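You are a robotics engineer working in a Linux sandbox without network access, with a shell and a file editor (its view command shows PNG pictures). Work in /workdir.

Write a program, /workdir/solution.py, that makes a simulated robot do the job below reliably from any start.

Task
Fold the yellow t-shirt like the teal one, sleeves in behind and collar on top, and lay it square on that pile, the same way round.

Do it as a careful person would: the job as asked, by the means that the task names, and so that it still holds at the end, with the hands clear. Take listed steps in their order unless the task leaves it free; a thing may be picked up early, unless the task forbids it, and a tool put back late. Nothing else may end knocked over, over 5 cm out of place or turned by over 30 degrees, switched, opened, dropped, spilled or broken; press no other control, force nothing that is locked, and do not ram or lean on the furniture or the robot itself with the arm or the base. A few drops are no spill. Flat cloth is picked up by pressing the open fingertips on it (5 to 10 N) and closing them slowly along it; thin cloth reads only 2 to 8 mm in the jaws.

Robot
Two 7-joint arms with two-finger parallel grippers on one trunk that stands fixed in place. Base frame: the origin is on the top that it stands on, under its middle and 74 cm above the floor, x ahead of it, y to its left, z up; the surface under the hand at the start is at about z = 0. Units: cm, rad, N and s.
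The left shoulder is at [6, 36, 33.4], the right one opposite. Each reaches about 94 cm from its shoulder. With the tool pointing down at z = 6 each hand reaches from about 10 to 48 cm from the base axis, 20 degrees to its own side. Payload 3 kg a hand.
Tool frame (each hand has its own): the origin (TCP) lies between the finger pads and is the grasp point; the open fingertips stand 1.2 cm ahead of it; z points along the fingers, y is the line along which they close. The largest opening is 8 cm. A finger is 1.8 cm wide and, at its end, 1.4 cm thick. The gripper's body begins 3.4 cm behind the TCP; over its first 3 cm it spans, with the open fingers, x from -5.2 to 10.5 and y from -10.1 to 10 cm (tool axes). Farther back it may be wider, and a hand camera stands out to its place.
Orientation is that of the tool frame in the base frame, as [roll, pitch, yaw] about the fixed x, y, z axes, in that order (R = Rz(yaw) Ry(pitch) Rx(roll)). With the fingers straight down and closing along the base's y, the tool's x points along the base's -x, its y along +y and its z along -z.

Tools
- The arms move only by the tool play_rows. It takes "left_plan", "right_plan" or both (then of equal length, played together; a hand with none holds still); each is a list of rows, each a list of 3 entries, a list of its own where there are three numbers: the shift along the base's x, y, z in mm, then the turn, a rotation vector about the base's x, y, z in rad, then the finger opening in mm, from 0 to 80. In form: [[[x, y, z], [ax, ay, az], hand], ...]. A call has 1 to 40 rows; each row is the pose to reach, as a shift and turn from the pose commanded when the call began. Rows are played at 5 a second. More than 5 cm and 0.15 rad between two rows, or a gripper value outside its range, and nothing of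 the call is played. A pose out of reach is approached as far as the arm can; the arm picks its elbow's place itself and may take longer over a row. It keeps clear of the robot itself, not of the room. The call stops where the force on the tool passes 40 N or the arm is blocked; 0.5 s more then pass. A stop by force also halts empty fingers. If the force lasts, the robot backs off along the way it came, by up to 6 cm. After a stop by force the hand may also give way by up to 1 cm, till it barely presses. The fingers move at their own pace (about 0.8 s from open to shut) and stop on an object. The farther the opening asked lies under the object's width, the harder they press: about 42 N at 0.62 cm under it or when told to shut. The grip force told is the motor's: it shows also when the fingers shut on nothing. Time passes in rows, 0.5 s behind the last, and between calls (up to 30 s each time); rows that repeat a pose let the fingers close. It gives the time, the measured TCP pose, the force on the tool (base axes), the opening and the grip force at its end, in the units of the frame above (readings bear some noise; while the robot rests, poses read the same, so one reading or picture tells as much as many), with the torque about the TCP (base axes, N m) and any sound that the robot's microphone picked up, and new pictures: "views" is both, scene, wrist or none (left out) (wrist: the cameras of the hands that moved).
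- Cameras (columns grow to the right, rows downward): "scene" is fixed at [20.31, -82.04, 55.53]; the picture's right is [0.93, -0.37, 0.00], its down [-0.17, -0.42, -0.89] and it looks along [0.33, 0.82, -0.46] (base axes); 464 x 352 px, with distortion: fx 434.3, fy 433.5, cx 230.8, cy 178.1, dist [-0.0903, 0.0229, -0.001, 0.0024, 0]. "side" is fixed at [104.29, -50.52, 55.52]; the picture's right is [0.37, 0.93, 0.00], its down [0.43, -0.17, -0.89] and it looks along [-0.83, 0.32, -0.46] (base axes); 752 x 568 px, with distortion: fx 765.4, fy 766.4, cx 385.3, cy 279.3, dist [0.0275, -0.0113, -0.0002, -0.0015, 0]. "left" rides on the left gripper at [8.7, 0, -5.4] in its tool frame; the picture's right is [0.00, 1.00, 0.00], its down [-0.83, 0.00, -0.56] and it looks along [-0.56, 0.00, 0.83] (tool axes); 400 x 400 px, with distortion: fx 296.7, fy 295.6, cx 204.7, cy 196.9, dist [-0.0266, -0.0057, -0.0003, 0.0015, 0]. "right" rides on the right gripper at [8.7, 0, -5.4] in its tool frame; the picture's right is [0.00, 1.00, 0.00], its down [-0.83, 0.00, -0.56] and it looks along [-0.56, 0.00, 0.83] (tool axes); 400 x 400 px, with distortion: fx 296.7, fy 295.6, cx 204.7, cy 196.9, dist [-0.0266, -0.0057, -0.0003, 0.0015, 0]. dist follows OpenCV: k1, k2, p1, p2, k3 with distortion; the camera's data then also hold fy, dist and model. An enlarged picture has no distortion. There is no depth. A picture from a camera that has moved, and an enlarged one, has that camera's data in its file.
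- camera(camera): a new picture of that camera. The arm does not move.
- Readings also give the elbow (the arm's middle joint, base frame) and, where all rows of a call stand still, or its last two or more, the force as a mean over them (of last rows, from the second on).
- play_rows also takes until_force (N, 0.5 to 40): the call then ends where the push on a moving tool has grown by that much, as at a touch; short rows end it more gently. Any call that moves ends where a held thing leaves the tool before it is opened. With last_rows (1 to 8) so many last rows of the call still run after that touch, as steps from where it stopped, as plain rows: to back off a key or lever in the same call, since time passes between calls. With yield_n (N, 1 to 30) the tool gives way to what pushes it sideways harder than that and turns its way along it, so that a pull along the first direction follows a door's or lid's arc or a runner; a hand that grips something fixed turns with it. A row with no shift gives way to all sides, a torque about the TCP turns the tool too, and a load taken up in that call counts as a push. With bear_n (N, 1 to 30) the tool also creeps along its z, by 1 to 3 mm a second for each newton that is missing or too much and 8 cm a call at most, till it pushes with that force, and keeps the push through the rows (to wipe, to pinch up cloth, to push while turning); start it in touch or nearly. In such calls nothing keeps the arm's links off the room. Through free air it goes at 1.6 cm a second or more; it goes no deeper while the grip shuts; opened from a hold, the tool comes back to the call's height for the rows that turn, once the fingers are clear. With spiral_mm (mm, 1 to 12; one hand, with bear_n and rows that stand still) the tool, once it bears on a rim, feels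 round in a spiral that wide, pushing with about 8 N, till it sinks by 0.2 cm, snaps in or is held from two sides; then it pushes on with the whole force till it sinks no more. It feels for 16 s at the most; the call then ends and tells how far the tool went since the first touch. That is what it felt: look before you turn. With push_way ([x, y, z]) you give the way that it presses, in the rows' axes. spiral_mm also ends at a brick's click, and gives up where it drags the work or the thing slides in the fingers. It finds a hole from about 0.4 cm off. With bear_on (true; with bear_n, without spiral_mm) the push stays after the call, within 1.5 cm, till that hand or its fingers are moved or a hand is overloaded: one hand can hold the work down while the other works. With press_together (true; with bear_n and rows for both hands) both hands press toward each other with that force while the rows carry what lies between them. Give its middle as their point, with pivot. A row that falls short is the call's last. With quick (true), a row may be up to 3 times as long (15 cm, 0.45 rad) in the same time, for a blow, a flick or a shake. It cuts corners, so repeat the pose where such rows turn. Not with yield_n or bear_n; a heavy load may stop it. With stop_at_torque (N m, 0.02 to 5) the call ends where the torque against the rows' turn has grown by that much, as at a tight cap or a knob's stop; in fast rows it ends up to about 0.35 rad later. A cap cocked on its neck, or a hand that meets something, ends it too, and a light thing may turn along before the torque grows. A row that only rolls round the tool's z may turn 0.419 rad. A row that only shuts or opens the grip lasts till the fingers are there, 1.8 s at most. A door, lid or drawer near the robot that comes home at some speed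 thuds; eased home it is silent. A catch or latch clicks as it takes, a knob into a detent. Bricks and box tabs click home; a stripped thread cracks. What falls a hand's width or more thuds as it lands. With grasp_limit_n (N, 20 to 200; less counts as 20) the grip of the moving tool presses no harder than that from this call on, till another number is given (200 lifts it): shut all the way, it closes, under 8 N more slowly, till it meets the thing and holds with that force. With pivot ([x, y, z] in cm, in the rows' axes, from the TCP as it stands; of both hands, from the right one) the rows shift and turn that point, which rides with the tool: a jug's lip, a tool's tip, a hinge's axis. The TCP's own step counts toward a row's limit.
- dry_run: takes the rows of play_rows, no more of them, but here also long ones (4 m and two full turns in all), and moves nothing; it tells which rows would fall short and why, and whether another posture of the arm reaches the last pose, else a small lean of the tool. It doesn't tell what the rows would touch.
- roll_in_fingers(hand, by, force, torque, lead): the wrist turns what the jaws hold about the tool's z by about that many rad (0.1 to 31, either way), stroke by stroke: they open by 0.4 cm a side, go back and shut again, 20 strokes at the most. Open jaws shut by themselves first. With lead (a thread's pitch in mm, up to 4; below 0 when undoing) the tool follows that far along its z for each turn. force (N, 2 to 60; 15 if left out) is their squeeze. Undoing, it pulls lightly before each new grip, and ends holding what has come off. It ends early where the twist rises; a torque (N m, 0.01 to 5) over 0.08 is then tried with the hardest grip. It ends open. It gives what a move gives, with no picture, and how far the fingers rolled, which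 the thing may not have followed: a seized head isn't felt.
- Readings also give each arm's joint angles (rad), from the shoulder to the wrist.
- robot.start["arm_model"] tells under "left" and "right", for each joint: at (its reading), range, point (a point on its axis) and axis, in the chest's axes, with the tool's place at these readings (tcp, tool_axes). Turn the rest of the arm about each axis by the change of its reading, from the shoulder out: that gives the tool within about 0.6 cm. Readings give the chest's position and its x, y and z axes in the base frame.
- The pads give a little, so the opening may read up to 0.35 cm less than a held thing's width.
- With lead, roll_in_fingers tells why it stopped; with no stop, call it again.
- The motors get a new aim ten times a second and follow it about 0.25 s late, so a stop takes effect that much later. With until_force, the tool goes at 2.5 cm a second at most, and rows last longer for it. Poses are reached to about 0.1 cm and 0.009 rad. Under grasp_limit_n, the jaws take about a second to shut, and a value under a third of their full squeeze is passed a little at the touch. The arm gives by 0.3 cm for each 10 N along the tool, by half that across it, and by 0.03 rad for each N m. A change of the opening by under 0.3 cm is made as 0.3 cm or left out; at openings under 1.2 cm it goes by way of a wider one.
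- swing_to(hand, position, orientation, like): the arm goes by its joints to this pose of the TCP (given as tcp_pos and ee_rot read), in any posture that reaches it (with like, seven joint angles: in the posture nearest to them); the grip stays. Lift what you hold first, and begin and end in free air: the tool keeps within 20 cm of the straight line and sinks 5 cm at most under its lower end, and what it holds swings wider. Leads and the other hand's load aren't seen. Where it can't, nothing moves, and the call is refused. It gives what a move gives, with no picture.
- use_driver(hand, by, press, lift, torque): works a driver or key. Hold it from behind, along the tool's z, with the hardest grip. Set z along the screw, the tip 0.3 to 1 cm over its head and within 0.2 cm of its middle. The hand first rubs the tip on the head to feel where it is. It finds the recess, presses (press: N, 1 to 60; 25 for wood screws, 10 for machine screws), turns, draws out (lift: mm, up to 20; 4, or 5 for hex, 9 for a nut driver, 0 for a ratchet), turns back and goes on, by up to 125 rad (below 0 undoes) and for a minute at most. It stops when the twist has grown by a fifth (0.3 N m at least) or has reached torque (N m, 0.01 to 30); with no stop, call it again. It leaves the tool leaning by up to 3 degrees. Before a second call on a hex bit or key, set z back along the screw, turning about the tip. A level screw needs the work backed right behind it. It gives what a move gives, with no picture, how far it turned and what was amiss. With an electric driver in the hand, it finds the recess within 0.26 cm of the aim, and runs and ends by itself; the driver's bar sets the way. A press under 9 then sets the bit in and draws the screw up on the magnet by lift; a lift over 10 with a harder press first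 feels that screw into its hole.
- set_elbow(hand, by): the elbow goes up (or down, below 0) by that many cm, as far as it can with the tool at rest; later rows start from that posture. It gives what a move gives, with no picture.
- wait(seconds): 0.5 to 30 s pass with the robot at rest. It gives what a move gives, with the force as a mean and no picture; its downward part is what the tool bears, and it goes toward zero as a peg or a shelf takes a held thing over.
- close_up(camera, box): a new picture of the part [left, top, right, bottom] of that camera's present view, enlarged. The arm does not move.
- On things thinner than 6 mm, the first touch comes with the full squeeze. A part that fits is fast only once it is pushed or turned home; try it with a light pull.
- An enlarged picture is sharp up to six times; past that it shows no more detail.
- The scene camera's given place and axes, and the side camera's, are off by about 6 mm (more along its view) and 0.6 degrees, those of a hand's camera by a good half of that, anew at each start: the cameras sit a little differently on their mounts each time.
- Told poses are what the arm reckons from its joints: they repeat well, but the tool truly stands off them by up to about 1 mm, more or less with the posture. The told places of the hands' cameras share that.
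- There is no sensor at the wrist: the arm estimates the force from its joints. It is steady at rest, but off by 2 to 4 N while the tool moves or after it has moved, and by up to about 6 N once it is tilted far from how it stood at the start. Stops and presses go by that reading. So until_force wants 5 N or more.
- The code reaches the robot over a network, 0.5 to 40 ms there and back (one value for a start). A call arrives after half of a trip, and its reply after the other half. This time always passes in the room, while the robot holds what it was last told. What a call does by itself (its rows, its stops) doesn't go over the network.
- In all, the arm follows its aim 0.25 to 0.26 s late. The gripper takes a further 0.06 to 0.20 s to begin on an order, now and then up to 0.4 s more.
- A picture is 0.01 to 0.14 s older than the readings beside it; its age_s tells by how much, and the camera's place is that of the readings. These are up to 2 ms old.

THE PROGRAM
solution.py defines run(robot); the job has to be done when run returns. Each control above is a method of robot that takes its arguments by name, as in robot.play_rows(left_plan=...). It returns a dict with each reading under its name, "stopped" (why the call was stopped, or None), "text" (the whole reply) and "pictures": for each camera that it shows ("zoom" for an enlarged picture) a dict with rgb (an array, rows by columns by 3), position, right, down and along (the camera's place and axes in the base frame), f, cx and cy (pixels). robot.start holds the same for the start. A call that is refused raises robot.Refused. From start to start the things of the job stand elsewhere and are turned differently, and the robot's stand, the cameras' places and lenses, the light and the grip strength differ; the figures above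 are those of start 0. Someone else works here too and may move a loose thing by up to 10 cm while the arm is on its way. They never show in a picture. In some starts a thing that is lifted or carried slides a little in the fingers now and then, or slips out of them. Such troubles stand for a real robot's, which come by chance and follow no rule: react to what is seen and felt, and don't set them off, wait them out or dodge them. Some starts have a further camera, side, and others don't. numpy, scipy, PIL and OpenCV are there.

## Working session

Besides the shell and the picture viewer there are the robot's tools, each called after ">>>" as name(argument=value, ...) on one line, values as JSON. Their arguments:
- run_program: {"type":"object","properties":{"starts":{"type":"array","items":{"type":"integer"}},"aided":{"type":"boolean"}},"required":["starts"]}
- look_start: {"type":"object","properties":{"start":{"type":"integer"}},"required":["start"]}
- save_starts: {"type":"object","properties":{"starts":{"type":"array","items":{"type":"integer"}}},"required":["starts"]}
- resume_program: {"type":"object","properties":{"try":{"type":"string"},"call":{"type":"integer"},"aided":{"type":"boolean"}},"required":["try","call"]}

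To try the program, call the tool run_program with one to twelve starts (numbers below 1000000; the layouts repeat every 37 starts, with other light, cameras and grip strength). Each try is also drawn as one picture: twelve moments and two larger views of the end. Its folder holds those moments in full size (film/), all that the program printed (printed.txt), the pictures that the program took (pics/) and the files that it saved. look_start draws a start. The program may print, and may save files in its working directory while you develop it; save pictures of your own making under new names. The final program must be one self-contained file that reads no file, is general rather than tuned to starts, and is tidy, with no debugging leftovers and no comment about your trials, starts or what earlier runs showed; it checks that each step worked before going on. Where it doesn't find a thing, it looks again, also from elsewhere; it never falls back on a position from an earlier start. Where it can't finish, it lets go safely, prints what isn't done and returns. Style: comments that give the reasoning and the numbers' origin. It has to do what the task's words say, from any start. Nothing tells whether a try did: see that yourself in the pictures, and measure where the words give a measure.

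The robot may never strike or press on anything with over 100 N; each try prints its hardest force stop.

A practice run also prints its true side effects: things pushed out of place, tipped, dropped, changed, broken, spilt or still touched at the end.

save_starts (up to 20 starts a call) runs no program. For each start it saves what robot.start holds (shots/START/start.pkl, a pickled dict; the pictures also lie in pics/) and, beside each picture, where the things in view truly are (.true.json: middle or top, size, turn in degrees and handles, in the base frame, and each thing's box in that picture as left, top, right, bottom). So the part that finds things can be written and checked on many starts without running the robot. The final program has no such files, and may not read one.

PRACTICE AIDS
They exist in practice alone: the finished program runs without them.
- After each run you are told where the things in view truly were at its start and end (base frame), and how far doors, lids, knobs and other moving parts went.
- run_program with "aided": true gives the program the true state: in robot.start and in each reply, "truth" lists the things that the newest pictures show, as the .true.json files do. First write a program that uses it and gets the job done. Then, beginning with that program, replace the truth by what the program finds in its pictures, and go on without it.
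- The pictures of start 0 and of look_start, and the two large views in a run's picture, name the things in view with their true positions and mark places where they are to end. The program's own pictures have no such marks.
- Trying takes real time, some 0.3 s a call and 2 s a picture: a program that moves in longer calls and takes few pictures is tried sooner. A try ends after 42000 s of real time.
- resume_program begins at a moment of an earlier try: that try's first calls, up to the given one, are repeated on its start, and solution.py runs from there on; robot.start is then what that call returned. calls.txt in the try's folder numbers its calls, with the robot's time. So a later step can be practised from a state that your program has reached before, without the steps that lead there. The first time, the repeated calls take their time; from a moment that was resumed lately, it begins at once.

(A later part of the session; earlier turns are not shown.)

```bash
cd /workdir; cat tmp/seq.py; python tmp/seq.py runs/027_start*
```

```text
import sys,re
for d in sys.argv[1:]:
    t='0'; out=[]
    for l in open(d+'/log.txt'):
        m=re.match(r'm\d+ t=(\d+)',l)
        if m: t=m[1]
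        if l.startswith('CONE'): out.append(f"{t}:cone"+('H' if 'True' in l else ''))
        elif l.startswith('WIDE'): out.append('wide')
        elif l.startswith('END LAY'): out.append(f"{t}:"+l.split()[2])
        elif l.startswith('SIDE'): out.append(f"{t}:side"+('' if 'last True' in l else '*'))
        elif l.startswith('SETBACK'): out.append('!'+l.split(None,1)[1][:18].strip())
        elif re.match('LOOK (strip|packet|landed) PICS',l): out.append(f"{t}:"+l.split()[1].upper())
        elif re.match('DRAW|PUSH|DONE|FAILED|GIVE',l): out.append(f"{t}:"+l.split()[0])
        elif re.match('LOOK open TRUTH',l): out.append('('+re.search(r'\] open (\S+)',l)[1]+')')
    print(d.split('start')[-1],' '.join(out),'end',t)
41 5:cone wide (0.66) 88:shoulders (0.86) 122:side 164:STRIP 189:PACKET 195:PUSH 203:PUSHED 203:PUSHED 203:PUSHED 203:PUSHED 208:PACKET !an arm fell short 252:LANDED !the arms have no w 294:LANDED !the arms have no w 345:LANDED !the arms have no w 408:LANDED !the arms have no w 476:LANDED !the arms have no w 524:LANDED !the arms have no w 588:LANDED 594:PUSH (0.34) !no part of the shi (0.34) !no part of the shi (0.34) !no part of the shi (0.34) 608:cone wide (0.6) 677:hem (0.74) 710:hem (0.71) 728:coneH wide (0.62) end 781
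43 31:PUSH 38:PUSHED 38:PUSHED 38:PUSHED 38:PUSHED (0.2) 43:cone wide (0.57) 98:cone wide (0.73) 162:hem !the cloth slipped (0.22) 193:FAILED end 193
47 30:PUSH 38:PUSHED 38:PUSHED 38:PUSHED 38:PUSHED (0.2) 43:cone wide (0.66) 140:shoulders (0.79) 168:hem (0.92) 201:side 241:STRIP 267:PACKET 272:PUSH 281:PUSHED 281:PUSHED 281:PUSHED 281:PUSHED 284:PACKET 314:LANDED !the arms have no w 348:LANDED 376:LANDED !a pinch caught not 403:LANDED 432:LANDED 437:PUSH (0.28) (0.28) 451:cone wide (0.6) end 502
50 30:PUSH 43:PUSHED 43:PUSHED 43:PUSHED 43:PUSHED (0.21) 47:cone wide (0.64) 121:shoulders (0.84) 153:side !stopped in row 1 ( 209:STRIP 240:PACKET 246:PUSH 258:PUSHED 258:PUSHED 258:PUSHED 258:PUSHED 261:PACKET !the arms have no w 307:PACKET !the arms have no w 349:PACKET !the arms have no w 389:PACKET !the arms have no w 430:PACKET !the arms have no w 469:PACKET 472:PUSH (0.27) 481:cone wide (0.39) 526:cone wide (0.78) 585:hem (0.97) 617:side 656:STRIP !stopped in row 3 ( 668:STRIP !stopped in row 3 ( 681:STRIP !stopped in row 3 ( 694:STRIP !stopped in row 3 ( 706:STRIP !stopped in row 2 ( 719:STRIP !stopped in row 3 ( end 726
51 5:cone wide (0.61) 84:shoulders (0.81) 118:side 162:STRIP 181:PACKET 187:PUSH 195:PUSHED 195:PUSHED 195:PUSHED 195:PUSHED 200:PACKET 231:LANDED !the arms have no w 296:LANDED !the arms have no w 355:LANDED !a pinch caught not 396:LANDED 434:LANDED !the arms have no w 490:LANDED !the arms have no w 533:LANDED 538:PUSH (0.3) (0.3) 553:cone !a pinch caught not (0.29) 589:cone wide (0.49) end 643
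54 5:cone wide (0.65) 87:shoulders (0.9) 117:side 161:STRIP !an arm fell short 201:STRIP 201:cone !the trailing tip i !the trailing tip i !the trailing tip i !the trailing tip i !the trailing tip i !the trailing tip i !the trailing tip i !the trailing tip i !the trailing tip i !the trailing tip i !the trailing tip i end 345
55 4:cone wide (0.65) 92:shoulders (0.85) 122:side 158:STRIP 209:PACKET 216:PUSH 226:PUSHED 226:PUSHED 226:PUSHED 226:PUSHED 233:PACKET 257:LANDED !the arms have no w 301:LANDED !the arms have no w 341:LANDED !the arms have no w 386:LANDED !the arms have no w 428:LANDED !the arms have no w 469:LANDED !the arms have no w 509:LANDED 515:PUSH (0.29) (0.29) 531:cone 584:cone 587:cone wide (0.62) 655:hem (0.83) 678:coneH wide (0.67) 741:shoulders (0.9) 772:side 813:STRIP 861:PACKET 868:PUSH 876:PUSHED 876:PUSHED 876:PUSHED 876:PUSHED 878:PUSH 885:PUSHED 885:PUSHED 885:PUSHED 885:PUSHED 887:PUSH 895:PUSHED 895:PUSHED 895:PUSHED 895:PUSHED 901:PACKET 931:LANDED !the arms have no w 981:LANDED end 981
56 5:cone wide (0.63) 88:shoulders (0.85) 120:hem (0.92) 158:side 203:STRIP 224:PACKET 230:PUSH 237:PUSHED 237:PUSHED 237:PUSHED 237:PUSHED 242:PACKET !stopped in row 8 ( 288:LANDED !the arms have no w 345:LANDED !the arms have no w 395:LANDED !the arms have no w 454:LANDED !the arms have no w 508:LANDED !the arms have no w 564:LANDED !the arms have no w 618:LANDED 618:cone wide (0.66) 681:PUSH (0.57) 691:coneH wide (0.57) 743:cone wide (0.53) end 792
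57 5:cone wide (0.47) 69:cone wide (0.68) 141:shoulders (0.83) 179:side 195:coneH wide (0.63) 264:shoulders (0.88) 300:side 341:STRIP 370:PACKET 377:PUSH 388:PUSHED 388:PUSHED 388:PUSHED 388:PUSHED 394:PACKET 444:LANDED !the arms have no w 475:LANDED !the arms have no w 521:LANDED !the arms have no w 557:LANDED !the arms have no w 623:LANDED !the arms have no w 668:LANDED !the arms have no w 729:LANDED 734:PUSH (0.37) (0.37) end 748
59 5:cone wide (0.65) 96:shoulders (0.87) 126:side 162:STRIP 215:PACKET 222:PUSH 230:PUSHED 230:PUSHED 230:PUSHED 230:PUSHED 236:PACKET !stopped in row 1 ( 264:LANDED !the arms have no w 296:LANDED !the arms have no w 320:LANDED !the arms have no w 354:LANDED !the arms have no w 398:LANDED !the arms have no w 424:LANDED !the arms have no w 456:LANDED !no part of the shi (0.29) !no part of the shi (0.29) !no part of the shi (0.29) !no part of the shi (0.29) !no part of the shi end 456
60 31:PUSH 45:PUSHED 45:PUSHED 45:PUSHED 45:PUSHED (0.2) 48:cone wide (0.64) 123:shoulders (0.85) 156:hem (0.9) 189:side 206:cone wide (0.68) 280:shoulders (0.86) 312:side 333:cone wide (0.61) 398:shoulders (0.9) 432:side 466:STRIP !the arms have no w 522:STRIP !the arms have no w 562:STRIP !the arms have no w 622:STRIP !the arms have no w 673:STRIP !the arms have no w 727:STRIP !the arms have no w 783:STRIP 783:coneH wide (0.61) end 839
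67 5:cone wide (0.66) 91:shoulders (0.91) 126:side 169:STRIP 198:PACKET 204:PUSH 215:PUSHED 215:PUSHED 215:PUSHED 215:PUSHED 220:PACKET 253:LANDED !the arms have no w 311:LANDED !a pinch caught not 379:LANDED !the arms have no w 416:LANDED !the arms have no w 442:LANDED !the arms have no w 479:LANDED !the arms have no w 516:LANDED 521:PUSH (0.28) (0.28) 538:cone wide (0.5) 595:coneH wide (0.64) end 651
```

```bash
cd /workdir && for s in 41 47 51 55 56 57 59 67; do echo "== $s"; awk '/VARIANT/&&!v{v=1} v{print} /LANDED pile/&&v{exit}' runs/027_start$s/log.txt | grep -v -E '^     \||   dry|   clash|still|swing refused|rows=swing' | sed -E 's/ e[0-9]+ q\[[^]]*\]//g; s/real=[0-9]+ //' | cut -c1-330; done
```

```text
== 41
VARIANT {'land': 'shelf', 'peel': True}
plan cost 8.65 extra 0.08 tries 32 swings 3
m76 t=219.3 rows=3 l:[49.5, 1.6, 10.6, -1.2, 0.0, 0.0] F[-0.6, -1.9, 3.3] w5.46 r:[39.2, -12.0, 10.5, 0.9, -0.0, -0.0] F[0.7, 0.6, 2.2] w5.49  
m77 t=220.7 rows=4 l:[49.5, 1.6, 2.1, -1.2, -0.0, 0.0] F[-0.8, -3.7, 4.9] w3.78 r:[39.2, -12.0, 2.2, 0.9, -0.0, 0.0] F[-0.9, 0.6, 4.5] w3.81  
m78 t=222.4 rows=4 l:[49.5, 1.6, 2.0, -1.2, 0.0, -0.0] F[-3.0, -2.0, 9.1] w0.25 r:[39.2, -12.0, 2.2, 0.9, 0.0, -0.0] F[0.6, 1.9, 8.1] w0.62 {'bear_n': 8, 'push_way': [0, 0, -1]} 
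REPINCH ['left'] [0.25]
m79 t=223.9 rows=2 l:[49.4, 1.6, 4.2, -1.2, 0.0, -0.0] F[0.4, -1.5, 2.0] w3.84  
m80 t=225.0 rows=3 l:[49.3, 1.4, 2.2, -1.2, -0.0, 0.0] F[-0.9, -1.9, 5.9] w3.84  
m81 t=226.7 rows=4 l:[49.3, 1.4, 2.1, -1.2, 0.0, -0.0] F[-2.8, -3.6, 7.0] w0.31 {'bear_n': 8, 'push_way': [0, 0, -1]} 
REPINCH ['left'] [0.31]
m82 t=228.2 rows=2 l:[49.4, 1.4, 4.3, -1.2, -0.0, -0.0] F[-0.3, -2.1, 3.0] w3.81  
m83 t=229.3 rows=3 l:[49.1, 1.1, 2.3, -1.2, 0.0, 0.0] F[-0.5, -1.1, 4.9] w3.81  
m84 t=231.0 rows=4 l:[49.1, 1.1, 2.1, -1.2, -0.0, -0.0] F[-1.8, -2.9, 7.4] w0.45 {'bear_n': 8, 'push_way': [0, 0, -1]} 
TRANSFER flips True
m85 t=235.2 rows=18 l:[38.4, -17.5, 30.3, 0.3, 0.3, -0.5] F[0.8, -2.9, 2.8] w0.42 r:[51.6, -29.2, 30.1, 2.4, -0.0, -0.0] F[-1.4, 3.2, -0.8] w0.53  
HANG PICS 171
HANG TRUTH [[34.0, -21.1, 15.3], [48.0, -31.2, 13.3], [40.3, -24.6, 14.7], [44.3, -24.0, 14.4]] neck [44.1, -22.8, 8.1] open 0.12 top 31.1 corners [[46.7, -32.8, 14.0], [52.1, -28.0, 25.4], [35.6, -16.7, 14.8], [31.4, -20.0, 17.3]]
HANG TEAL [32.2, -39.1, 3.1] -41.0
HANG TEALW [31.9, -38.6, 1.0] -43.0
m86 t=238.8 rows=15 l:[24.0, -34.5, 15.6, 0.3, 0.1, -0.5] F[3.4, -4.9, 4.0] w0.39 ERR0.7 r:[36.9, -46.7, 15.1, 2.4, -0.1, 0.0] F[-0.8, 2.4, 1.4] w0.5  
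m87 t=240.2 rows=2 l:[23.5, -35.3, 14.7, 0.3, 0.0, -0.4] F[3.6, -3.7, 4.1] w0.39 ERR1.2 r:[36.2, -47.6, 13.8, 2.4, -0.2, 0.1] F[-0.5, 2.9, 0.7] w0.5  
m88 t=240.9 rows=1 l:[23.5, -35.3, 14.7, 0.3, 0.0, -0.4] F[3.6, -3.8, 4.2] w0.39 ERR1.5 r:[35.9, -48.1, 13.3, 2.4, -0.2, 0.1] F[-1.7, 3.9, 0.6] w0.5  
m89 t=241.6 rows=1 l:[23.5, -35.3, 14.7, 0.3, 0.0, -0.4] F[3.9, -4.4, 3.9] w0.39 ERR1.5 r:[35.8, -48.4, 13.0, 2.4, -0.3, 0.1] F[-2.5, 4.6, 1.4] w0.5  
SETBACK an arm fell short
m90 t=242.8 rows=1 l:[23.4, -35.3, 14.7, 0.3, 0.0, -0.4] F[1.3, -0.9, 3.8] w3.19 r:[35.8, -48.4, 12.9, 2.4, -0.3, 0.1] F[1.5, 2.7, -0.2] w3.22  
m91 t=244.2 rows=2 l:[23.3, -32.3, 21.3, 0.3, 0.0, -0.4] F[-0.7, -3.2, 2.8] w7.98 ERR0.7 r:[37.9, -49.5, 20.6, 2.4, -0.3, 0.1] F[0.3, 1.4, 0.2] w8.01  
m92 t=244.9 rows=1 l:[23.4, -32.3, 21.3, 0.3, 0.0, -0.4] F[-0.6, -3.3, 2.7] w7.98 ERR2.4 r:[38.4, -49.6, 22.5, 2.4, -0.3, 0.1] F[1.1, 0.8, -0.1] w8.01  
m93 t=245.7 rows=1 l:[23.3, -32.3, 21.3, 0.3, 0.0, -0.4] F[-0.7, -3.3, 2.8] w7.98 ERR2.4 r:[38.6, -49.9, 23.5, 2.4, -0.3, 0.1] F[1.2, -0.9, 0.6] w8.01  
m94 t=246.4 rows=1 l:[23.3, -32.3, 21.3, 0.3, 0.0, -0.4] F[-0.8, -3.2, 2.7] w7.98 ERR2.4 r:[38.9, -50.0, 23.9, 2.4, -0.3, 0.1] F[-1.7, 1.9, 0.1] w8.01  
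LOOK landed PICS 185
LOOK landed TRUTH [[19.9, -31.4, 0.1], [42.1, -42.1, 4.6], [34.6, -32.8, 4.3], [33.1, -32.5, 4.6]] neck [38.9, -28.2, 2.6] open 0.35 top 9.9 corners [[33.2, -52.2, 6.2], [44.5, -29.8, 4.4], [29.8, -25.0, 2.2], [17.9, -42.5, 6.7]]
LOOK landed TEAL [32.2, -39.1, 3.1] -41.0
area 518 print 36.12
packet size [25.69, 26.25] right [9.6, 10.1, 10.6, 12.3, 11.7, 10.5, 10.7] left [-9.8, -11.2, -12.0, -12.2, -12.9, -9.2, -8.5] fold [-11.3, -12.0, -12.5, -12.8, -13.1, -13.1, -13.1] top [10.4, 11.2, 12.2, 11.8, 11.2, 10.7, 13.0]
LANDED pile shift [-0.72, -0.14] offset [-0.81, -0.69] turn 17.38 off 4.05 jut 2.21
== 47
VARIANT {'land': 'shelf', 'peel': False}
plan cost 0.84 extra 0.12 tries 0 swings 1
m99 t=294.6 rows=3 l:[50.8, 1.8, 10.2, -3.9, -0.2, 0.2] F[0.9, 1.6, 0.0] w5.5 r:[34.5, 14.5, 10.2, -0.2, 0.2, -0.1] F[-1.6, -1.1, 0.8] w5.5  
m100 t=296.0 rows=4 l:[49.1, 3.3, 2.3, -3.9, -0.2, 0.2] F[0.1, 1.3, 0.8] w3.8 r:[36.6, 14.0, 2.3, -0.2, 0.2, -0.1] F[-1.6, 1.1, 3.4] w3.8  
m101 t=298.3 rows=4 l:[49.2, 3.3, 1.8, -3.9, -0.2, 0.2] F[-1.4, 0.8, 8.2] w0.68 r:[36.7, 14.2, 2.2, -0.2, 0.2, -0.1] F[-0.3, -0.8, 7.5] w0.69 {'bear_n': 8, 'push_way': [0, 0, -1]} 
TRANSFER flips True
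m102 t=303.6 rows=21 l:[40.0, 41.7, 28.7, -2.1, -0.0, -0.0] F[0.5, 0.7, -0.4] w0.62 r:[31.9, 26.8, 28.8, 1.6, 0.0, 0.2] F[-0.6, -0.6, 0.3] w0.51  
HANG PICS 180
HANG TRUTH [[33.3, 26.2, 9.1], [40.7, 41.4, 10.0], [33.6, 32.9, 15.1], [39.4, 38.7, 13.2]] neck [33.9, 34.3, 6.6] open 0.09 top 29.4 corners [[43.8, 41.3, 10.7], [39.1, 43.3, 9.4], [30.3, 26.3, 8.8], [35.2, 22.7, 11.0]]
HANG TEAL [52.5, 25.8, 3.1] 59.0
HANG TEALW [52.4, 25.7, 1.0] 58.0
m103 t=307.3 rows=16 l:[65.2, 27.3, 6.9, -2.1, -0.0, 0.0] F[-1.7, 0.9, 2.4] w0.62 r:[57.0, 12.8, 7.0, 1.6, 0.0, 0.3] F[-2.1, 0.8, 3.0] w0.51  
m104 t=308.6 rows=1 l:[65.2, 27.3, 7.0, -2.1, -0.0, 0.0] F[-0.1, 0.5, 1.9] w3.22 r:[57.0, 12.7, 6.9, 1.6, 0.0, 0.3] F[-2.0, 0.6, 0.8] w3.21  
m105 t=310.3 rows=3 l:[65.2, 27.2, 19.0, -2.1, -0.0, 0.0] F[0.6, 0.4, 1.7] w8.0 r:[57.0, 9.7, 18.6, 1.6, -0.0, 0.2] F[-1.2, -1.7, 0.5] w8.0  
LOOK landed PICS 187
LOOK landed TRUTH [[41.7, 20.0, 3.0], [51.7, 36.5, 5.1], [49.5, 23.6, 5.7], [51.5, 31.0, 4.7]] neck [43.0, 28.4, 4.3] open 0.31 top 7.4 corners [[66.6, 26.9, 5.2], [49.2, 37.0, 6.0], [39.4, 20.1, 4.2], [58.6, 11.6, 5.3]]
area 454 print 35.0
packet size [22.81, 23.92] right [10.1, 9.2, 9.5, 9.5, 11.1, 11.5, 11.4] left [-8.9, -9.5, -10.0, -10.5, -10.9, -11.3, -10.7] fold [-11.4, -12.0, -11.7, -11.8, -11.5, -11.5, -11.2] top [10.5, 10.4, 10.5, 11.4, 11.9, 11.3, 10.7]
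LANDED pile shift [-0.83, -0.87] offset [-0.23, -0.62] turn -4.34 off 2.25 jut 1.99
== 51
VARIANT {'land': 'shelf', 'peel': True}
plan cost 0.23 extra 0.07 tries 0 swings 1
m74 t=205.9 rows=2 l:[48.1, 1.6, 10.5, -2.3, 0.0, -0.0] F[-1.5, 0.6, 2.6] w5.47 r:[37.2, -11.5, 10.4, 0.9, -0.0, -0.0] F[-1.2, 0.2, 1.2] w5.47  
m75 t=207.3 rows=4 l:[48.1, 1.8, 2.0, -2.3, -0.0, -0.0] F[1.8, 0.9, 3.1] w3.78 r:[37.4, -11.4, 2.3, 0.9, 0.0, 0.0] F[-0.1, -0.2, 1.4] w3.78  
m76 t=209.4 rows=4 l:[48.1, 1.7, 1.8, -2.3, -0.0, -0.0] F[0.1, 2.5, 9.1] w0.43 r:[37.3, -11.5, 2.1, 0.9, 0.0, 0.0] F[1.8, 1.8, 8.1] w0.72 {'bear_n': 8, 'push_way': [0, 0, -1]} 
TRANSFER flips True
m77 t=213.7 rows=19 l:[44.0, -13.3, 29.6, -0.6, 0.2, -0.2] F[1.0, -0.2, 3.0] w0.4 r:[58.3, -24.0, 29.5, 2.5, 0.0, -0.0] F[-2.5, 0.3, 0.1] w0.61  
HANG PICS 130
HANG TRUTH [[44.3, -16.1, 11.4], [55.3, -25.4, 12.2], [46.8, -18.6, 16.7], [54.1, -20.3, 14.5]] neck [52.3, -18.6, 7.2] open 0.09 top 30.6 corners [[55.0, -29.1, 14.0], [59.2, -23.9, 25.6], [44.1, -12.3, 12.2], [40.6, -16.8, 13.3]]
HANG TEAL [40.1, -35.0, 3.1] -37.0
HANG TEALW [39.5, -34.3, 1.0] -39.0
m78 t=217.8 rows=18 l:[26.7, -37.5, 7.0, -0.6, 0.0, -0.0] F[5.0, 0.1, 3.3] w0.4 r:[41.6, -48.1, 6.9, 2.5, -0.5, 0.2] F[-5.5, 1.5, 1.9] w0.61  
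m79 t=223.3 rows=1 l:[26.6, -37.5, 6.8, -0.6, -0.0, -0.0] F[3.0, 1.9, 4.1] w1.98 r:[41.6, -48.1, 6.9, 2.5, -0.5, 0.2] F[-2.4, 0.0, 0.7] w2.02  
m80 t=224.7 rows=2 l:[25.6, -39.0, 6.9, -0.6, 0.0, -0.0] F[-0.8, -0.1, 1.0] w3.2 ERR1.2 r:[39.8, -50.6, 6.9, 2.5, -0.5, 0.2] F[-1.0, -0.9, 0.5] w3.2  
m81 t=225.4 rows=1 l:[25.6, -39.0, 7.2, -0.6, 0.0, -0.0] F[1.4, 0.1, 1.8] w3.2 ERR3.9 r:[41.7, -51.3, 10.3, 2.5, -0.5, 0.2] F[-1.9, -1.5, 0.5] w3.2  
LOOK landed PICS 139
LOOK landed TRUTH [[36.6, -25.9, 4.7], [49.3, -37.4, 4.9], [37.7, -32.4, 4.7], [44.1, -33.8, 5.2]] neck [46.7, -27.7, 4.3] open 0.31 top 7.7 corners [[39.1, -50.7, 5.9], [51.3, -29.1, 4.8], [36.3, -23.1, 5.9], [25.4, -40.4, 5.8]]
area 457 print 34.88
packet size [22.08, 24.21] right [9.2, 9.1, 9.9, 10.6, 11.3, 11.4, 8.8] left [-9.4, -9.7, -10.0, -10.3, -10.6, -10.7, -10.1] fold [-11.7, -12.0, -11.9, -12.1, -12.1, -12.1, -12.0] top [10.3, 11.2, 11.2, 11.0, 11.1, 12.2, 10.7]
LANDED pile shift [-0.09, -1.88] offset [0.41, -0.42] turn -0.51 off 2.34 jut 1.89
== 55
VARIANT {'land': 'shelf', 'peel': False}
plan cost 0.27 extra 0.09 tries 0 swings 1
m85 t=239.5 rows=3 l:[15.8, 1.3, 10.4, -0.6, 0.0, 0.0] F[0.9, 1.9, 2.4] w5.5 r:[29.0, -8.5, 10.5, 2.5, 0.0, -0.0] F[1.7, -1.7, 0.3] w5.5  
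m86 t=240.9 rows=4 l:[16.0, 1.3, 2.2, -0.6, -0.0, -0.0] F[2.9, 4.1, 2.8] w3.78 r:[29.1, -8.6, 2.2, 2.5, -0.0, 0.0] F[0.7, -1.7, 4.6] w3.82  
m87 t=242.8 rows=4 l:[15.9, 1.3, 2.0, -0.6, 0.0, -0.0] F[3.1, 2.3, 7.6] w0.55 r:[29.0, -8.5, 2.0, 2.5, 0.0, 0.0] F[1.1, -0.6, 8.1] w0.55 {'bear_n': 8, 'push_way': [0, 0, -1]} 
TRANSFER flips True
m88 t=246.3 rows=14 l:[38.7, -8.4, 28.0, -0.6, 0.2, -0.1] F[1.8, 1.1, 2.7] w0.55 r:[53.4, -17.4, 28.1, 2.6, 0.0, 0.0] F[-2.3, -2.0, -0.9] w0.55  
HANG PICS 159
HANG TRUTH [[39.9, -12.5, 8.7], [50.9, -18.9, 9.4], [41.5, -11.0, 16.4], [50.1, -14.7, 15.5]] neck [49.1, -14.2, 7.1] open 0.08 top 29.2 corners [[49.4, -23.1, 11.1], [54.3, -17.3, 24.4], [37.8, -7.6, 26.6], [36.4, -11.9, 12.8]]
HANG TEAL [37.0, -28.5, 3.1] -32.0
HANG TEALW [36.4, -27.8, 1.0] -35.0
m89 t=250.1 rows=16 l:[24.2, -32.0, 7.0, -0.5, 0.1, -0.5] F[2.7, 0.8, 3.2] w0.55 r:[38.9, -41.4, 7.0, 2.6, -0.0, -0.0] F[0.1, -0.2, 4.3] w0.55  
m90 t=251.4 rows=1 l:[24.1, -32.0, 7.0, -0.5, 0.1, -0.5] F[0.4, 1.4, 2.3] w3.24 r:[39.0, -41.5, 6.8, 2.6, -0.0, -0.0] F[0.3, -2.6, 2.9] w3.16  
m91 t=252.6 rows=3 l:[22.5, -25.8, 17.2, -0.5, 0.1, -0.5] F[1.7, 1.7, 1.4] w8.0 r:[38.9, -41.4, 19.0, 2.6, 0.0, 0.0] F[0.4, -1.8, -1.8] w7.96  
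LOOK landed PICS 166
LOOK landed TRUTH [[33.1, -19.2, 4.3], [46.7, -27.3, 5.0], [31.9, -26.4, 5.4], [40.6, -29.8, 5.9]] neck [43.5, -22.8, 4.3] open 0.29 top 7.7 corners [[37.6, -43.2, 5.3], [49.2, -26.1, 6.1], [30.3, -18.4, 3.4], [22.9, -35.0, 5.8]]
area 441 print 38.38
packet size [21.9, 23.16] right [9.2, 9.8, 9.7, 10.2, 10.5, 10.8, 11.0] left [-9.9, -9.5, -9.7, -10.4, -10.6, -10.9, -10.7] fold [-11.1, -11.4, -11.7, -11.5, -11.5, -11.2, -10.8] top [9.5, 10.4, 11.1, 10.3, 10.2, 10.4, 11.7]
LANDED pile shift [-0.16, -2.24] offset [0.27, -0.11] turn -0.61 off 1.82 jut 0.97
== 56
VARIANT {'land': 'shelf', 'peel': True}
plan cost 4.67 extra 0.08 tries 15 swings 3
m89 t=255.4 rows=4 l:[50.0, 1.3, 10.5, -1.2, 0.0, 0.0] F[-0.7, -0.8, -0.7] w5.55 r:[39.9, -11.5, 10.5, 0.9, 0.0, 0.0] F[-1.2, 0.1, -0.2] w5.47  
m90 t=256.8 rows=4 l:[50.0, 1.2, 2.2, -1.2, -0.0, -0.0] F[-0.4, -0.5, 3.3] w3.75 r:[39.8, -11.4, 2.2, 0.9, 0.0, 0.0] F[-1.9, 0.0, 2.1] w3.77  
m91 t=258.5 rows=4 l:[50.0, 1.2, 2.1, -1.2, -0.0, -0.0] F[-2.4, -1.6, 7.7] w0.39 r:[40.0, -11.4, 2.1, 0.9, 0.0, 0.0] F[0.2, 0.5, 8.1] w0.72 {'bear_n': 8, 'push_way': [0, 0, -1]} 
REPINCH ['left'] [0.39]
m92 t=259.9 rows=2 l:[50.0, 1.4, 4.2, -1.2, 0.0, 0.0] F[0.6, -0.1, -0.5] w3.78  
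m93 t=261.0 rows=3 l:[49.8, 1.0, 2.2, -1.2, 0.0, 0.0] F[-0.3, 0.4, 2.5] w3.78  
m94 t=267.2 rows=4 l:[49.7, 1.0, 2.0, -1.2, -0.0, -0.0] F[-4.0, -3.6, 7.7] w0.63 {'bear_n': 8, 'push_way': [0, 0, -1]} 
TRANSFER flips True
m95 t=271.1 rows=17 l:[40.7, -18.6, 28.8, 0.3, 0.2, -0.3] F[3.2, -3.5, -2.2] w0.53 r:[52.7, -30.4, 28.7, 2.4, -0.0, -0.0] F[-4.5, 4.4, -0.3] w0.65  
HANG PICS 168
HANG TRUTH [[36.2, -21.1, 12.1], [49.4, -30.9, 11.1], [43.4, -25.0, 16.5], [46.8, -25.4, 14.1]] neck [46.4, -24.8, 8.0] open 0.11 top 29.7 corners [[53.9, -31.2, 27.0], [43.1, -17.7, 27.4], [33.7, -23.1, 15.8], [48.6, -34.5, 12.7]]
HANG TEAL [33.9, -39.3, 3.1] -43.0
HANG TEALW [33.6, -39.1, 1.0] -46.0
m96 t=273.4 rows=9 l:[30.8, -29.9, 18.0, 0.3, 0.0, -0.0] F[5.3, -6.0, -0.3] w0.53 ERR0.9 r:[42.7, -41.9, 17.6, 2.4, -0.4, 0.2] F[-4.6, 6.3, -2.8] w0.65  
m97 t=277.5 rows=8 l:[22.6, -39.2, 8.9, 0.3, -0.3, -0.1] F[1.9, -4.0, 0.5] w0.52 ERR2.6 r:[34.3, -50.8, 8.5, 2.4, -0.5, 0.3] F[-3.5, 4.2, -3.2] w0.65 ERR2.0  stopped in row 8 (left hand): the arm was blocked (arm near the robot's body); the commanded pose is now the measured one
SETBACK stopped in row 8 (left hand): the arm was blocked (arm near the robot's body); the commanded pose is now the measured one
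m98 t=279.8 rows=1 l:[22.8, -39.3, 9.1, 0.3, -0.3, -0.1] F[-0.3, -0.4, -0.6] w3.22 r:[34.2, -50.7, 8.4, 2.4, -0.5, 0.2] F[0.4, 0.2, -1.8] w3.15  
m99 t=281.4 rows=3 l:[25.7, -38.0, 20.2, 0.2, -0.3, -0.1] F[-1.4, 0.1, -1.2] w7.95 r:[40.4, -53.6, 18.9, 2.4, -0.5, 0.2] F[0.7, -0.7, 0.5] w8.0  
LOOK landed PICS 177
LOOK landed TRUTH [[22.8, -28.7, 0.6], [40.6, -39.1, 5.1], [30.6, -37.6, 4.8], [34.2, -35.5, 5.7]] neck [38.0, -31.2, 4.3] open 0.32 top 7.4 corners [[31.7, -54.2, 5.0], [44.3, -35.2, 5.8], [22.8, -28.7, 0.6], [16.7, -43.6, 4.5]]
LOOK landed TEAL [33.9, -39.3, 3.1] -43.0
area 468 print 34.62
packet size [22.66, 24.48] right [10.3, 9.9, 9.8, 10.0, 10.4, 10.7, 10.1] left [-9.0, -10.0, -10.1, -10.6, -11.6, -11.8, -8.6] fold [-12.0, -12.2, -12.2, -11.8, -11.9, -12.0, -12.2] top [9.8, 10.9, 11.6, 11.1, 11.1, 11.7, 12.2]
LANDED pile shift [-1.94, -2.22] offset [-0.21, -1.7] turn 8.92 off 3.21 jut 2.06
== 57
VARIANT {'land': 'shelf', 'peel': True}
plan cost 3.19 extra 0.05 tries 6 swings 2
m136 t=403.6 rows=3 l:[38.9, -9.8, 10.2, -2.3, -0.2, -0.2] F[0.2, 1.0, 1.4] w5.49 r:[24.6, -19.1, 9.2, 1.8, 0.1, -0.5] F[1.9, 0.0, 0.5] w5.46  
m137 t=405.3 rows=4 l:[37.5, -11.4, 2.3, -2.3, -0.2, -0.2] F[-0.2, -0.2, 1.3] w3.81 r:[26.0, -23.6, 2.5, 1.8, 0.2, -0.5] F[1.4, 1.5, 3.4] w3.78  
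m138 t=407.9 rows=4 l:[37.4, -11.5, 1.8, -2.3, -0.2, -0.2] F[-1.4, -1.1, 7.6] w0.47 r:[26.1, -23.5, 2.2, 1.8, 0.2, -0.5] F[4.6, 2.5, 6.6] w0.37 {'bear_n': 8, 'push_way': [0, 0, -1]} 
REPINCH ['right'] [0.37]
m139 t=410.3 rows=2 r:[25.6, -22.4, 4.1, 1.8, 0.2, -0.5] F[2.0, -0.4, 0.9] w3.78  
m140 t=411.0 rows=1 r:[25.6, -22.4, 4.1, 1.8, 0.2, -0.5] F[2.0, -0.5, 0.9] w3.78  
m141 t=411.8 rows=1 r:[25.6, -22.4, 4.1, 1.8, 0.2, -0.5] F[2.0, -0.5, 0.9] w3.78 ERR1.1  
m142 t=412.5 rows=1 r:[25.6, -22.4, 4.1, 1.8, 0.2, -0.5] F[2.0, -0.5, 0.9] w3.78 ERR2.0  
m143 t=413.2 rows=1 r:[25.6, -22.4, 4.1, 1.8, 0.2, -0.5] F[2.0, -0.5, 0.9] w3.78 ERR2.0 {'bear_n': 8, 'push_way': [0, 0, -1]} 
m144 t=414.0 rows=1 r:[25.6, -22.4, 4.1, 1.8, 0.2, -0.5] F[2.0, -0.5, 0.9] w3.78 ERR2.0 {'bear_n': 8, 'push_way': [0, 0, -1]} 
m145 t=415.2 rows=1 r:[25.6, -22.4, 4.1, 1.8, 0.2, -0.5] F[2.3, -0.3, 0.9] w0.28 ERR2.0 {'bear_n': 8, 'push_way': [0, 0, -1]} 
m146 t=416.0 rows=1 r:[25.6, -22.4, 4.1, 1.8, 0.2, -0.5] F[2.3, -0.3, 0.9] w0.28 ERR2.0 {'bear_n': 8, 'push_way': [0, 0, -1]} 
REPINCH ['right'] [0.28]
m147 t=416.7 rows=1 r:[25.6, -22.4, 4.1, 1.8, 0.2, -0.5] F[2.3, -0.3, 0.9] w0.28 ERR0.8  
m148 t=418.0 rows=1 r:[25.6, -22.4, 4.1, 1.8, 0.2, -0.5] F[2.0, -0.5, 0.9] w3.78 ERR2.5  
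m149 t=418.8 rows=1 r:[25.6, -22.4, 4.1, 1.8, 0.2, -0.5] F[2.0, -0.5, 0.9] w3.78  
m150 t=419.5 rows=1 r:[25.6, -22.4, 4.1, 1.8, 0.2, -0.5] F[2.0, -0.4, 0.9] w3.78 ERR1.1  
m151 t=420.2 rows=1 r:[25.6, -22.4, 4.1, 1.8, 0.2, -0.5] F[2.0, -0.4, 0.9] w3.78 ERR2.0  
m152 t=421.0 rows=1 r:[25.6, -22.4, 4.1, 1.8, 0.2, -0.5] F[2.0, -0.5, 0.9] w3.78 ERR2.0 {'bear_n': 8, 'push_way': [0, 0, -1]} 
m153 t=421.7 rows=1 r:[25.6, -22.4, 4.1, 1.8, 0.2, -0.5] F[2.0, -0.5, 0.9] w3.78 ERR2.0 {'bear_n': 8, 'push_way': [0, 0, -1]} 
m154 t=423.0 rows=1 r:[25.6, -22.4, 4.1, 1.8, 0.2, -0.5] F[2.2, -0.2, 0.9] w0.25 ERR2.0 {'bear_n': 8, 'push_way': [0, 0, -1]} 
m155 t=423.7 rows=1 r:[25.6, -22.4, 4.1, 1.8, 0.1, -0.5] F[2.2, -0.2, 0.9] w0.25 ERR2.0 {'bear_n': 8, 'push_way': [0, 0, -1]} 
TRANSFER flips True
m156 t=429.1 rows=20 l:[40.6, -9.6, 30.0, -0.6, 0.2, -0.1] F[0.1, -1.4, 0.8] w0.4 r:[54.8, -19.1, 30.2, 3.6, 0.0, 0.0] F[-0.8, -0.4, 1.0] w0.25  
HANG PICS 247
HANG TRUTH [[41.1, -12.3, 11.2], [54.0, -20.3, 17.2], [49.6, -18.8, 5.4], [46.8, -16.3, 10.8]] neck [42.0, -9.7, 5.8] open 0.12 top 30.6 corners [[52.3, -24.6, 19.5], [56.8, -22.4, 20.1], [38.6, -7.3, 8.7], [36.0, -8.5, 7.8]]
HANG TEAL [37.4, -31.2, 3.1] -35.0
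HANG TEALW [36.8, -30.5, 1.0] -38.0
m157 t=432.9 rows=16 l:[24.0, -34.2, 7.0, -0.6, 0.1, -0.5] F[0.9, -0.5, 0.4] w0.4 r:[38.5, -44.0, 7.0, 3.6, -0.2, -0.1] F[0.7, 1.2, 2.2] w0.25  
m158 t=433.9 rows=1 l:[24.0, -34.2, 6.9, -0.6, 0.1, -0.5] F[0.3, 0.2, -0.7] w2.01 r:[38.5, -44.1, 6.9, 3.6, -0.2, -0.1] F[1.3, -0.3, 1.7] w2.05  
m159 t=435.1 rows=1 l:[23.6, -34.9, 6.9, -0.6, 0.1, -0.5] F[0.9, -0.8, 0.4] w3.19 ERR0.7 r:[37.6, -45.3, 7.0, 3.6, -0.2, -0.1] F[0.6, -0.1, 0.8] w3.25  
m160 t=435.9 rows=1 l:[23.6, -34.9, 6.9, -0.6, 0.1, -0.5] F[0.7, -0.9, 0.5] w3.19 ERR2.2 r:[36.8, -46.5, 7.0, 3.6, -0.2, -0.1] F[1.1, 0.0, 1.9] w3.25  
m161 t=436.6 rows=1 l:[23.6, -34.9, 6.9, -0.6, 0.1, -0.5] F[0.4, -0.8, 0.1] w3.19 ERR3.8 r:[37.7, -46.2, 11.0, 3.6, -0.2, -0.1] F[1.0, -0.3, 0.7] w3.25  
LOOK landed PICS 256
LOOK landed TRUTH [[32.2, -22.8, 4.4], [43.1, -38.2, 5.2], [48.1, -24.5, 4.5], [40.8, -26.3, 4.7]] neck [36.4, -17.5, 4.2] open 0.38 top 7.3 corners [[38.7, -47.4, 4.4], [52.2, -27.4, 5.6], [33.1, -16.6, 2.7], [23.5, -36.7, 4.9]]
area 557 print 44.31
packet size [23.84, 28.56] right [10.0, 11.3, 11.1, 9.0, 10.3, 11.9, 12.3] left [-5.3, -10.3, -11.0, -11.2, -11.3, -11.1, -11.1] fold [-11.1, -11.7, -12.1, -13.0, -13.9, -14.4, -13.8] top [12.6, 12.5, 14.2, 14.1, 13.5, 12.9, 12.1]
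LANDED pile shift [-0.09, -0.69] offset [-0.12, -0.36] turn 7.77 off 2.87 jut 1.45
== 59
VARIANT {'land': 'trail', 'peel': True}
plan cost 3.66 extra 0.09 tries 8 swings 1
m85 t=244.9 rows=4 l:[16.2, 0.8, 10.6, -0.2, -0.0, 0.0] F[-0.4, -0.3, 0.6] w5.5 r:[29.6, -9.9, 10.6, 2.5, 0.0, 0.0] F[0.5, -1.6, -0.7] w5.47  
m86 t=246.3 rows=4 l:[16.3, 0.8, 2.2, -0.2, -0.0, -0.0] F[-0.6, 1.1, 3.2] w3.79 r:[29.6, -9.8, 2.2, 2.5, -0.0, -0.0] F[0.1, -1.9, 2.8] w3.78  
m87 t=248.2 rows=4 l:[16.3, 0.8, 2.1, -0.2, 0.0, -0.0] F[-0.2, -1.6, 9.7] w0.45 r:[29.5, -9.8, 2.0, 2.5, -0.0, 0.0] F[-0.4, -3.5, 7.5] w0.62 {'bear_n': 8, 'push_way': [0, 0, -1]} 
TRANSFER flips True
m88 t=251.6 rows=14 l:[37.1, -18.2, 27.2, -0.2, 0.1, -0.2] F[-0.9, -1.4, 0.3] w0.43 r:[50.6, -30.2, 27.2, 2.4, 0.0, 0.0] F[-2.6, 1.4, -1.6] w0.59  
HANG PICS 162
HANG TRUTH [[35.5, -19.8, 6.2], [48.1, -30.8, 7.9], [39.4, -22.2, 16.5], [45.5, -25.3, 15.8]] neck [45.2, -24.1, 7.1] open 0.08 top 28.2 corners [[44.9, -34.7, 10.1], [51.2, -30.6, 26.6], [37.3, -17.8, 21.3], [33.4, -22.1, 11.6]]
HANG TEAL [32.4, -38.2, 3.1] -41.0
HANG TEALW [32.1, -37.8, 1.0] -44.0
m89 t=255.5 rows=14 l:[21.7, -37.4, 9.8, -0.2, -0.3, 0.1] F[0.1, -2.2, -0.3] w0.43 ERR1.6 r:[34.8, -49.3, 9.2, 2.4, -0.5, 0.2] F[-3.4, 2.5, -1.9] w0.59 ERR0.8  
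m90 t=256.1 rows=1 l:[21.9, -37.4, 9.9, -0.2, -0.3, 0.0] F[-1.9, -1.4, -1.4] w0.43 ERR3.3 r:[34.7, -49.3, 9.1, 2.4, -0.5, 0.2] F[-2.1, 1.7, -1.7] w0.59 ERR2.3  stopped in row 1 (left hand): the arm was blocked (arm near the other arm); the commanded pose is now the measured one
SETBACK stopped in row 1 (left hand): the arm was blocked (arm near the other arm); the commanded pose is now the measured one
m91 t=257.2 rows=1 l:[21.8, -37.4, 9.8, -0.2, -0.3, 0.0] F[-3.4, 1.0, -1.5] w3.23 r:[34.8, -49.3, 9.2, 2.4, -0.5, 0.2] F[-0.5, -0.9, -1.8] w3.19  
m92 t=258.9 rows=3 l:[25.3, -38.0, 21.4, -0.2, -0.3, 0.1] F[-0.9, -0.5, -0.4] w7.99 r:[40.4, -51.9, 19.4, 2.4, -0.5, 0.2] F[-0.3, -0.8, -0.7] w7.97  
LOOK landed PICS 170
LOOK landed TRUTH [[29.2, -25.7, 0.2], [41.8, -37.9, 5.1], [27.8, -35.6, 4.7], [34.0, -37.6, 5.4]] neck [38.5, -30.5, 4.3] open 0.29 top 8.9 corners [[32.0, -52.0, 7.9], [44.4, -35.8, 5.0], [29.1, -25.2, 3.6], [17.3, -39.3, 5.5]]
LOOK landed TEAL [32.4, -38.2, 3.1] -41.0
area 461 print 38.75
packet size [22.69, 23.28] right [10.1, 10.1, 10.1, 10.5, 11.1, 11.3, 11.0] left [-10.0, -10.1, -10.4, -11.0, -10.9, -11.2, -11.0] fold [-10.8, -11.2, -11.6, -11.6, -11.6, -11.6, -11.3] top [9.6, 11.0, 10.8, 10.4, 10.7, 11.6, 10.9]
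LANDED pile shift [-0.47, -0.71] offset [-0.27, -0.42] turn 0.08 off 2.1 jut 1.21
== 67
VARIANT {'land': 'shelf', 'peel': True}
plan cost 0.41 extra 0.06 tries 0 swings 1
m77 t=226.6 rows=3 l:[50.2, -4.3, 10.5, -2.5, 0.0, 0.0] F[2.2, -0.2, 0.5] w5.5 r:[37.2, -14.5, 10.5, 0.7, 0.0, -0.0] F[1.7, -0.7, 0.6] w5.5  
m78 t=227.9 rows=4 l:[50.2, -4.4, 2.2, -2.5, -0.0, 0.0] F[0.5, -2.7, 3.7] w3.8 r:[37.2, -14.5, 2.2, 0.7, -0.0, -0.0] F[-0.2, -0.5, 2.7] w3.8  
m79 t=230.0 rows=4 l:[50.2, -4.3, 2.1, -2.5, 0.0, -0.0] F[1.3, -2.0, 8.0] w0.4 r:[37.2, -14.5, 2.0, 0.7, 0.0, 0.0] F[-1.1, -2.2, 7.8] w0.6 {'bear_n': 8, 'push_way': [0, 0, -1]} 
TRANSFER flips True
m80 t=234.4 rows=19 l:[41.1, -14.2, 28.4, -0.6, 0.2, -0.2] F[2.6, -0.1, 0.9] w0.33 r:[55.3, -24.3, 28.4, 2.5, 0.0, -0.0] F[-1.5, 1.0, 1.2] w0.55  
HANG PICS 133
HANG TRUTH [[42.1, -16.2, 8.3], [52.7, -24.4, 8.4], [44.2, -18.5, 13.9], [52.3, -20.8, 15.5]] neck [51.1, -20.1, 7.4] open 0.08 top 28.9 corners [[51.4, -28.6, 10.5], [56.3, -24.3, 12.1], [41.6, -13.1, 23.4], [38.0, -17.8, 12.2]]
HANG TEAL [37.7, -34.4, 3.1] -36.0
HANG TEALW [37.2, -33.7, 1.0] -39.0
m81 t=239.0 rows=18 l:[25.2, -37.1, 7.5, -0.6, 0.0, -0.1] F[3.7, -0.2, 3.3] w0.33 ERR0.8 r:[39.3, -47.7, 7.0, 2.5, -0.3, 0.1] F[0.0, 2.7, 3.0] w0.55  
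m82 t=244.5 rows=1 l:[25.2, -37.1, 7.5, -0.6, 0.0, -0.1] F[1.3, 0.7, 2.1] w2.02 r:[39.3, -47.8, 7.0, 2.5, -0.3, 0.1] F[0.4, 1.3, 0.9] w2.05  
m83 t=245.7 rows=1 l:[25.2, -37.1, 7.5, -0.6, 0.0, -0.1] F[1.3, 0.7, 2.1] w3.23 ERR1.5 r:[38.5, -48.9, 7.0, 2.5, -0.3, 0.1] F[0.4, 0.9, -0.2] w3.25  
m84 t=246.5 rows=1 l:[25.1, -37.2, 7.5, -0.6, 0.0, -0.1] F[1.5, 0.6, 0.9] w3.23 ERR2.9 r:[37.6, -50.1, 7.0, 2.5, -0.3, 0.1] F[0.5, 0.0, 0.6] w3.25  
m85 t=247.2 rows=1 l:[25.1, -37.2, 7.5, -0.6, 0.0, -0.1] F[1.3, 0.7, 0.9] w3.23 ERR2.4 r:[38.1, -50.4, 8.8, 2.5, -0.3, 0.1] F[-0.4, -0.7, -1.4] w3.25  
m86 t=247.9 rows=1 l:[25.1, -37.2, 7.5, -0.6, 0.0, -0.1] F[1.4, 0.6, 0.8] w3.23 ERR2.4 r:[38.4, -50.4, 9.8, 2.5, -0.3, 0.1] F[-1.0, -0.5, -1.5] w3.25  
LOOK landed PICS 144
LOOK landed TRUTH [[34.3, -23.9, 4.8], [48.0, -33.3, 5.4], [35.7, -30.5, 4.6], [41.8, -36.3, 5.4]] neck [45.7, -30.0, 4.3] open 0.3 top 7.4 corners [[37.8, -50.3, 5.7], [51.4, -34.4, 5.3], [33.4, -23.2, 4.2], [24.1, -38.1, 6.1]]
area 446 print 42.75
packet size [22.81, 22.96] right [9.6, 10.0, 10.0, 10.7, 11.1, 11.4, 11.7] left [-9.5, -9.6, -9.7, -10.1, -11.1, -11.2, -11.1] fold [-10.2, -10.5, -11.0, -11.1, -11.2, -11.4, -11.6] top [9.7, 10.9, 11.5, 11.1, 9.9, 9.9, 10.3]
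LANDED pile shift [0.36, -1.92] offset [0.12, -0.07] turn 0.75 off 2.18 jut 0.81
```

```bash
cd /workdir && cat tmp/mont.py; ls runs/027_start47/pics | sed -n '365,385p'; for s in 41 47 51 55 56 57 59 67; do ls runs/027_start$s/pics | grep zoom | head -2 | tr '\n' ' '; echo; done
```

```text
import sys,cv2,numpy as np
def mont(files,out,cols=4,h=400):
    ims=[]
    for f in files:
        im=cv2.imread(f)
        if im is None: continue
        s=h/im.shape[0]; im=cv2.resize(im,(int(im.shape[1]*s),h),interpolation=cv2.INTER_AREA if s<1 else cv2.INTER_CUBIC)
        p=f.split('/'); lab=(p[1].split('_',1)[-1].replace('start','s')+' ' if len(p)>2 else '')+p[-1][:-4]
        cv2.putText(im,lab,(4,14),0,0.45,(0,0,0),3); cv2.putText(im,lab,(4,14),0,0.45,(255,255,255),1); ims.append(im)
    rows=[np.hstack(ims[i:i+cols]) for i in range(0,len(ims),cols)]
    W=max(r.shape[1] for r in rows)
    cv2.imwrite(out,np.vstack([np.pad(r,((0,0),(0,W-r.shape[1]),(0,0))) for r in rows]))
if __name__=='__main__': mont(sys.argv[3:],'/workdir/tmp/a.png',int(sys.argv[1]),int(sys.argv[2]))
187_zoom.json 187_zoom.png 
189_zoom.json 189_zoom.png 
141_zoom.json 141_zoom.png 
168_zoom.json 168_zoom.png 
179_zoom.json 179_zoom.png 
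258_zoom.json 258_zoom.png 
172_zoom.json 172_zoom.png 
146_zoom.json 146_zoom.png 
```

```bash
cd /workdir && f=""; for s in 47 51 55 56 59 67; do for z in $(ls runs/027_start$s/pics | grep 'zoom.png' | head -2); do f="$f runs/027_start$s/pics/$z"; done; done; python tmp/mont.py 4 340 $f
```

```text
(no output)
```

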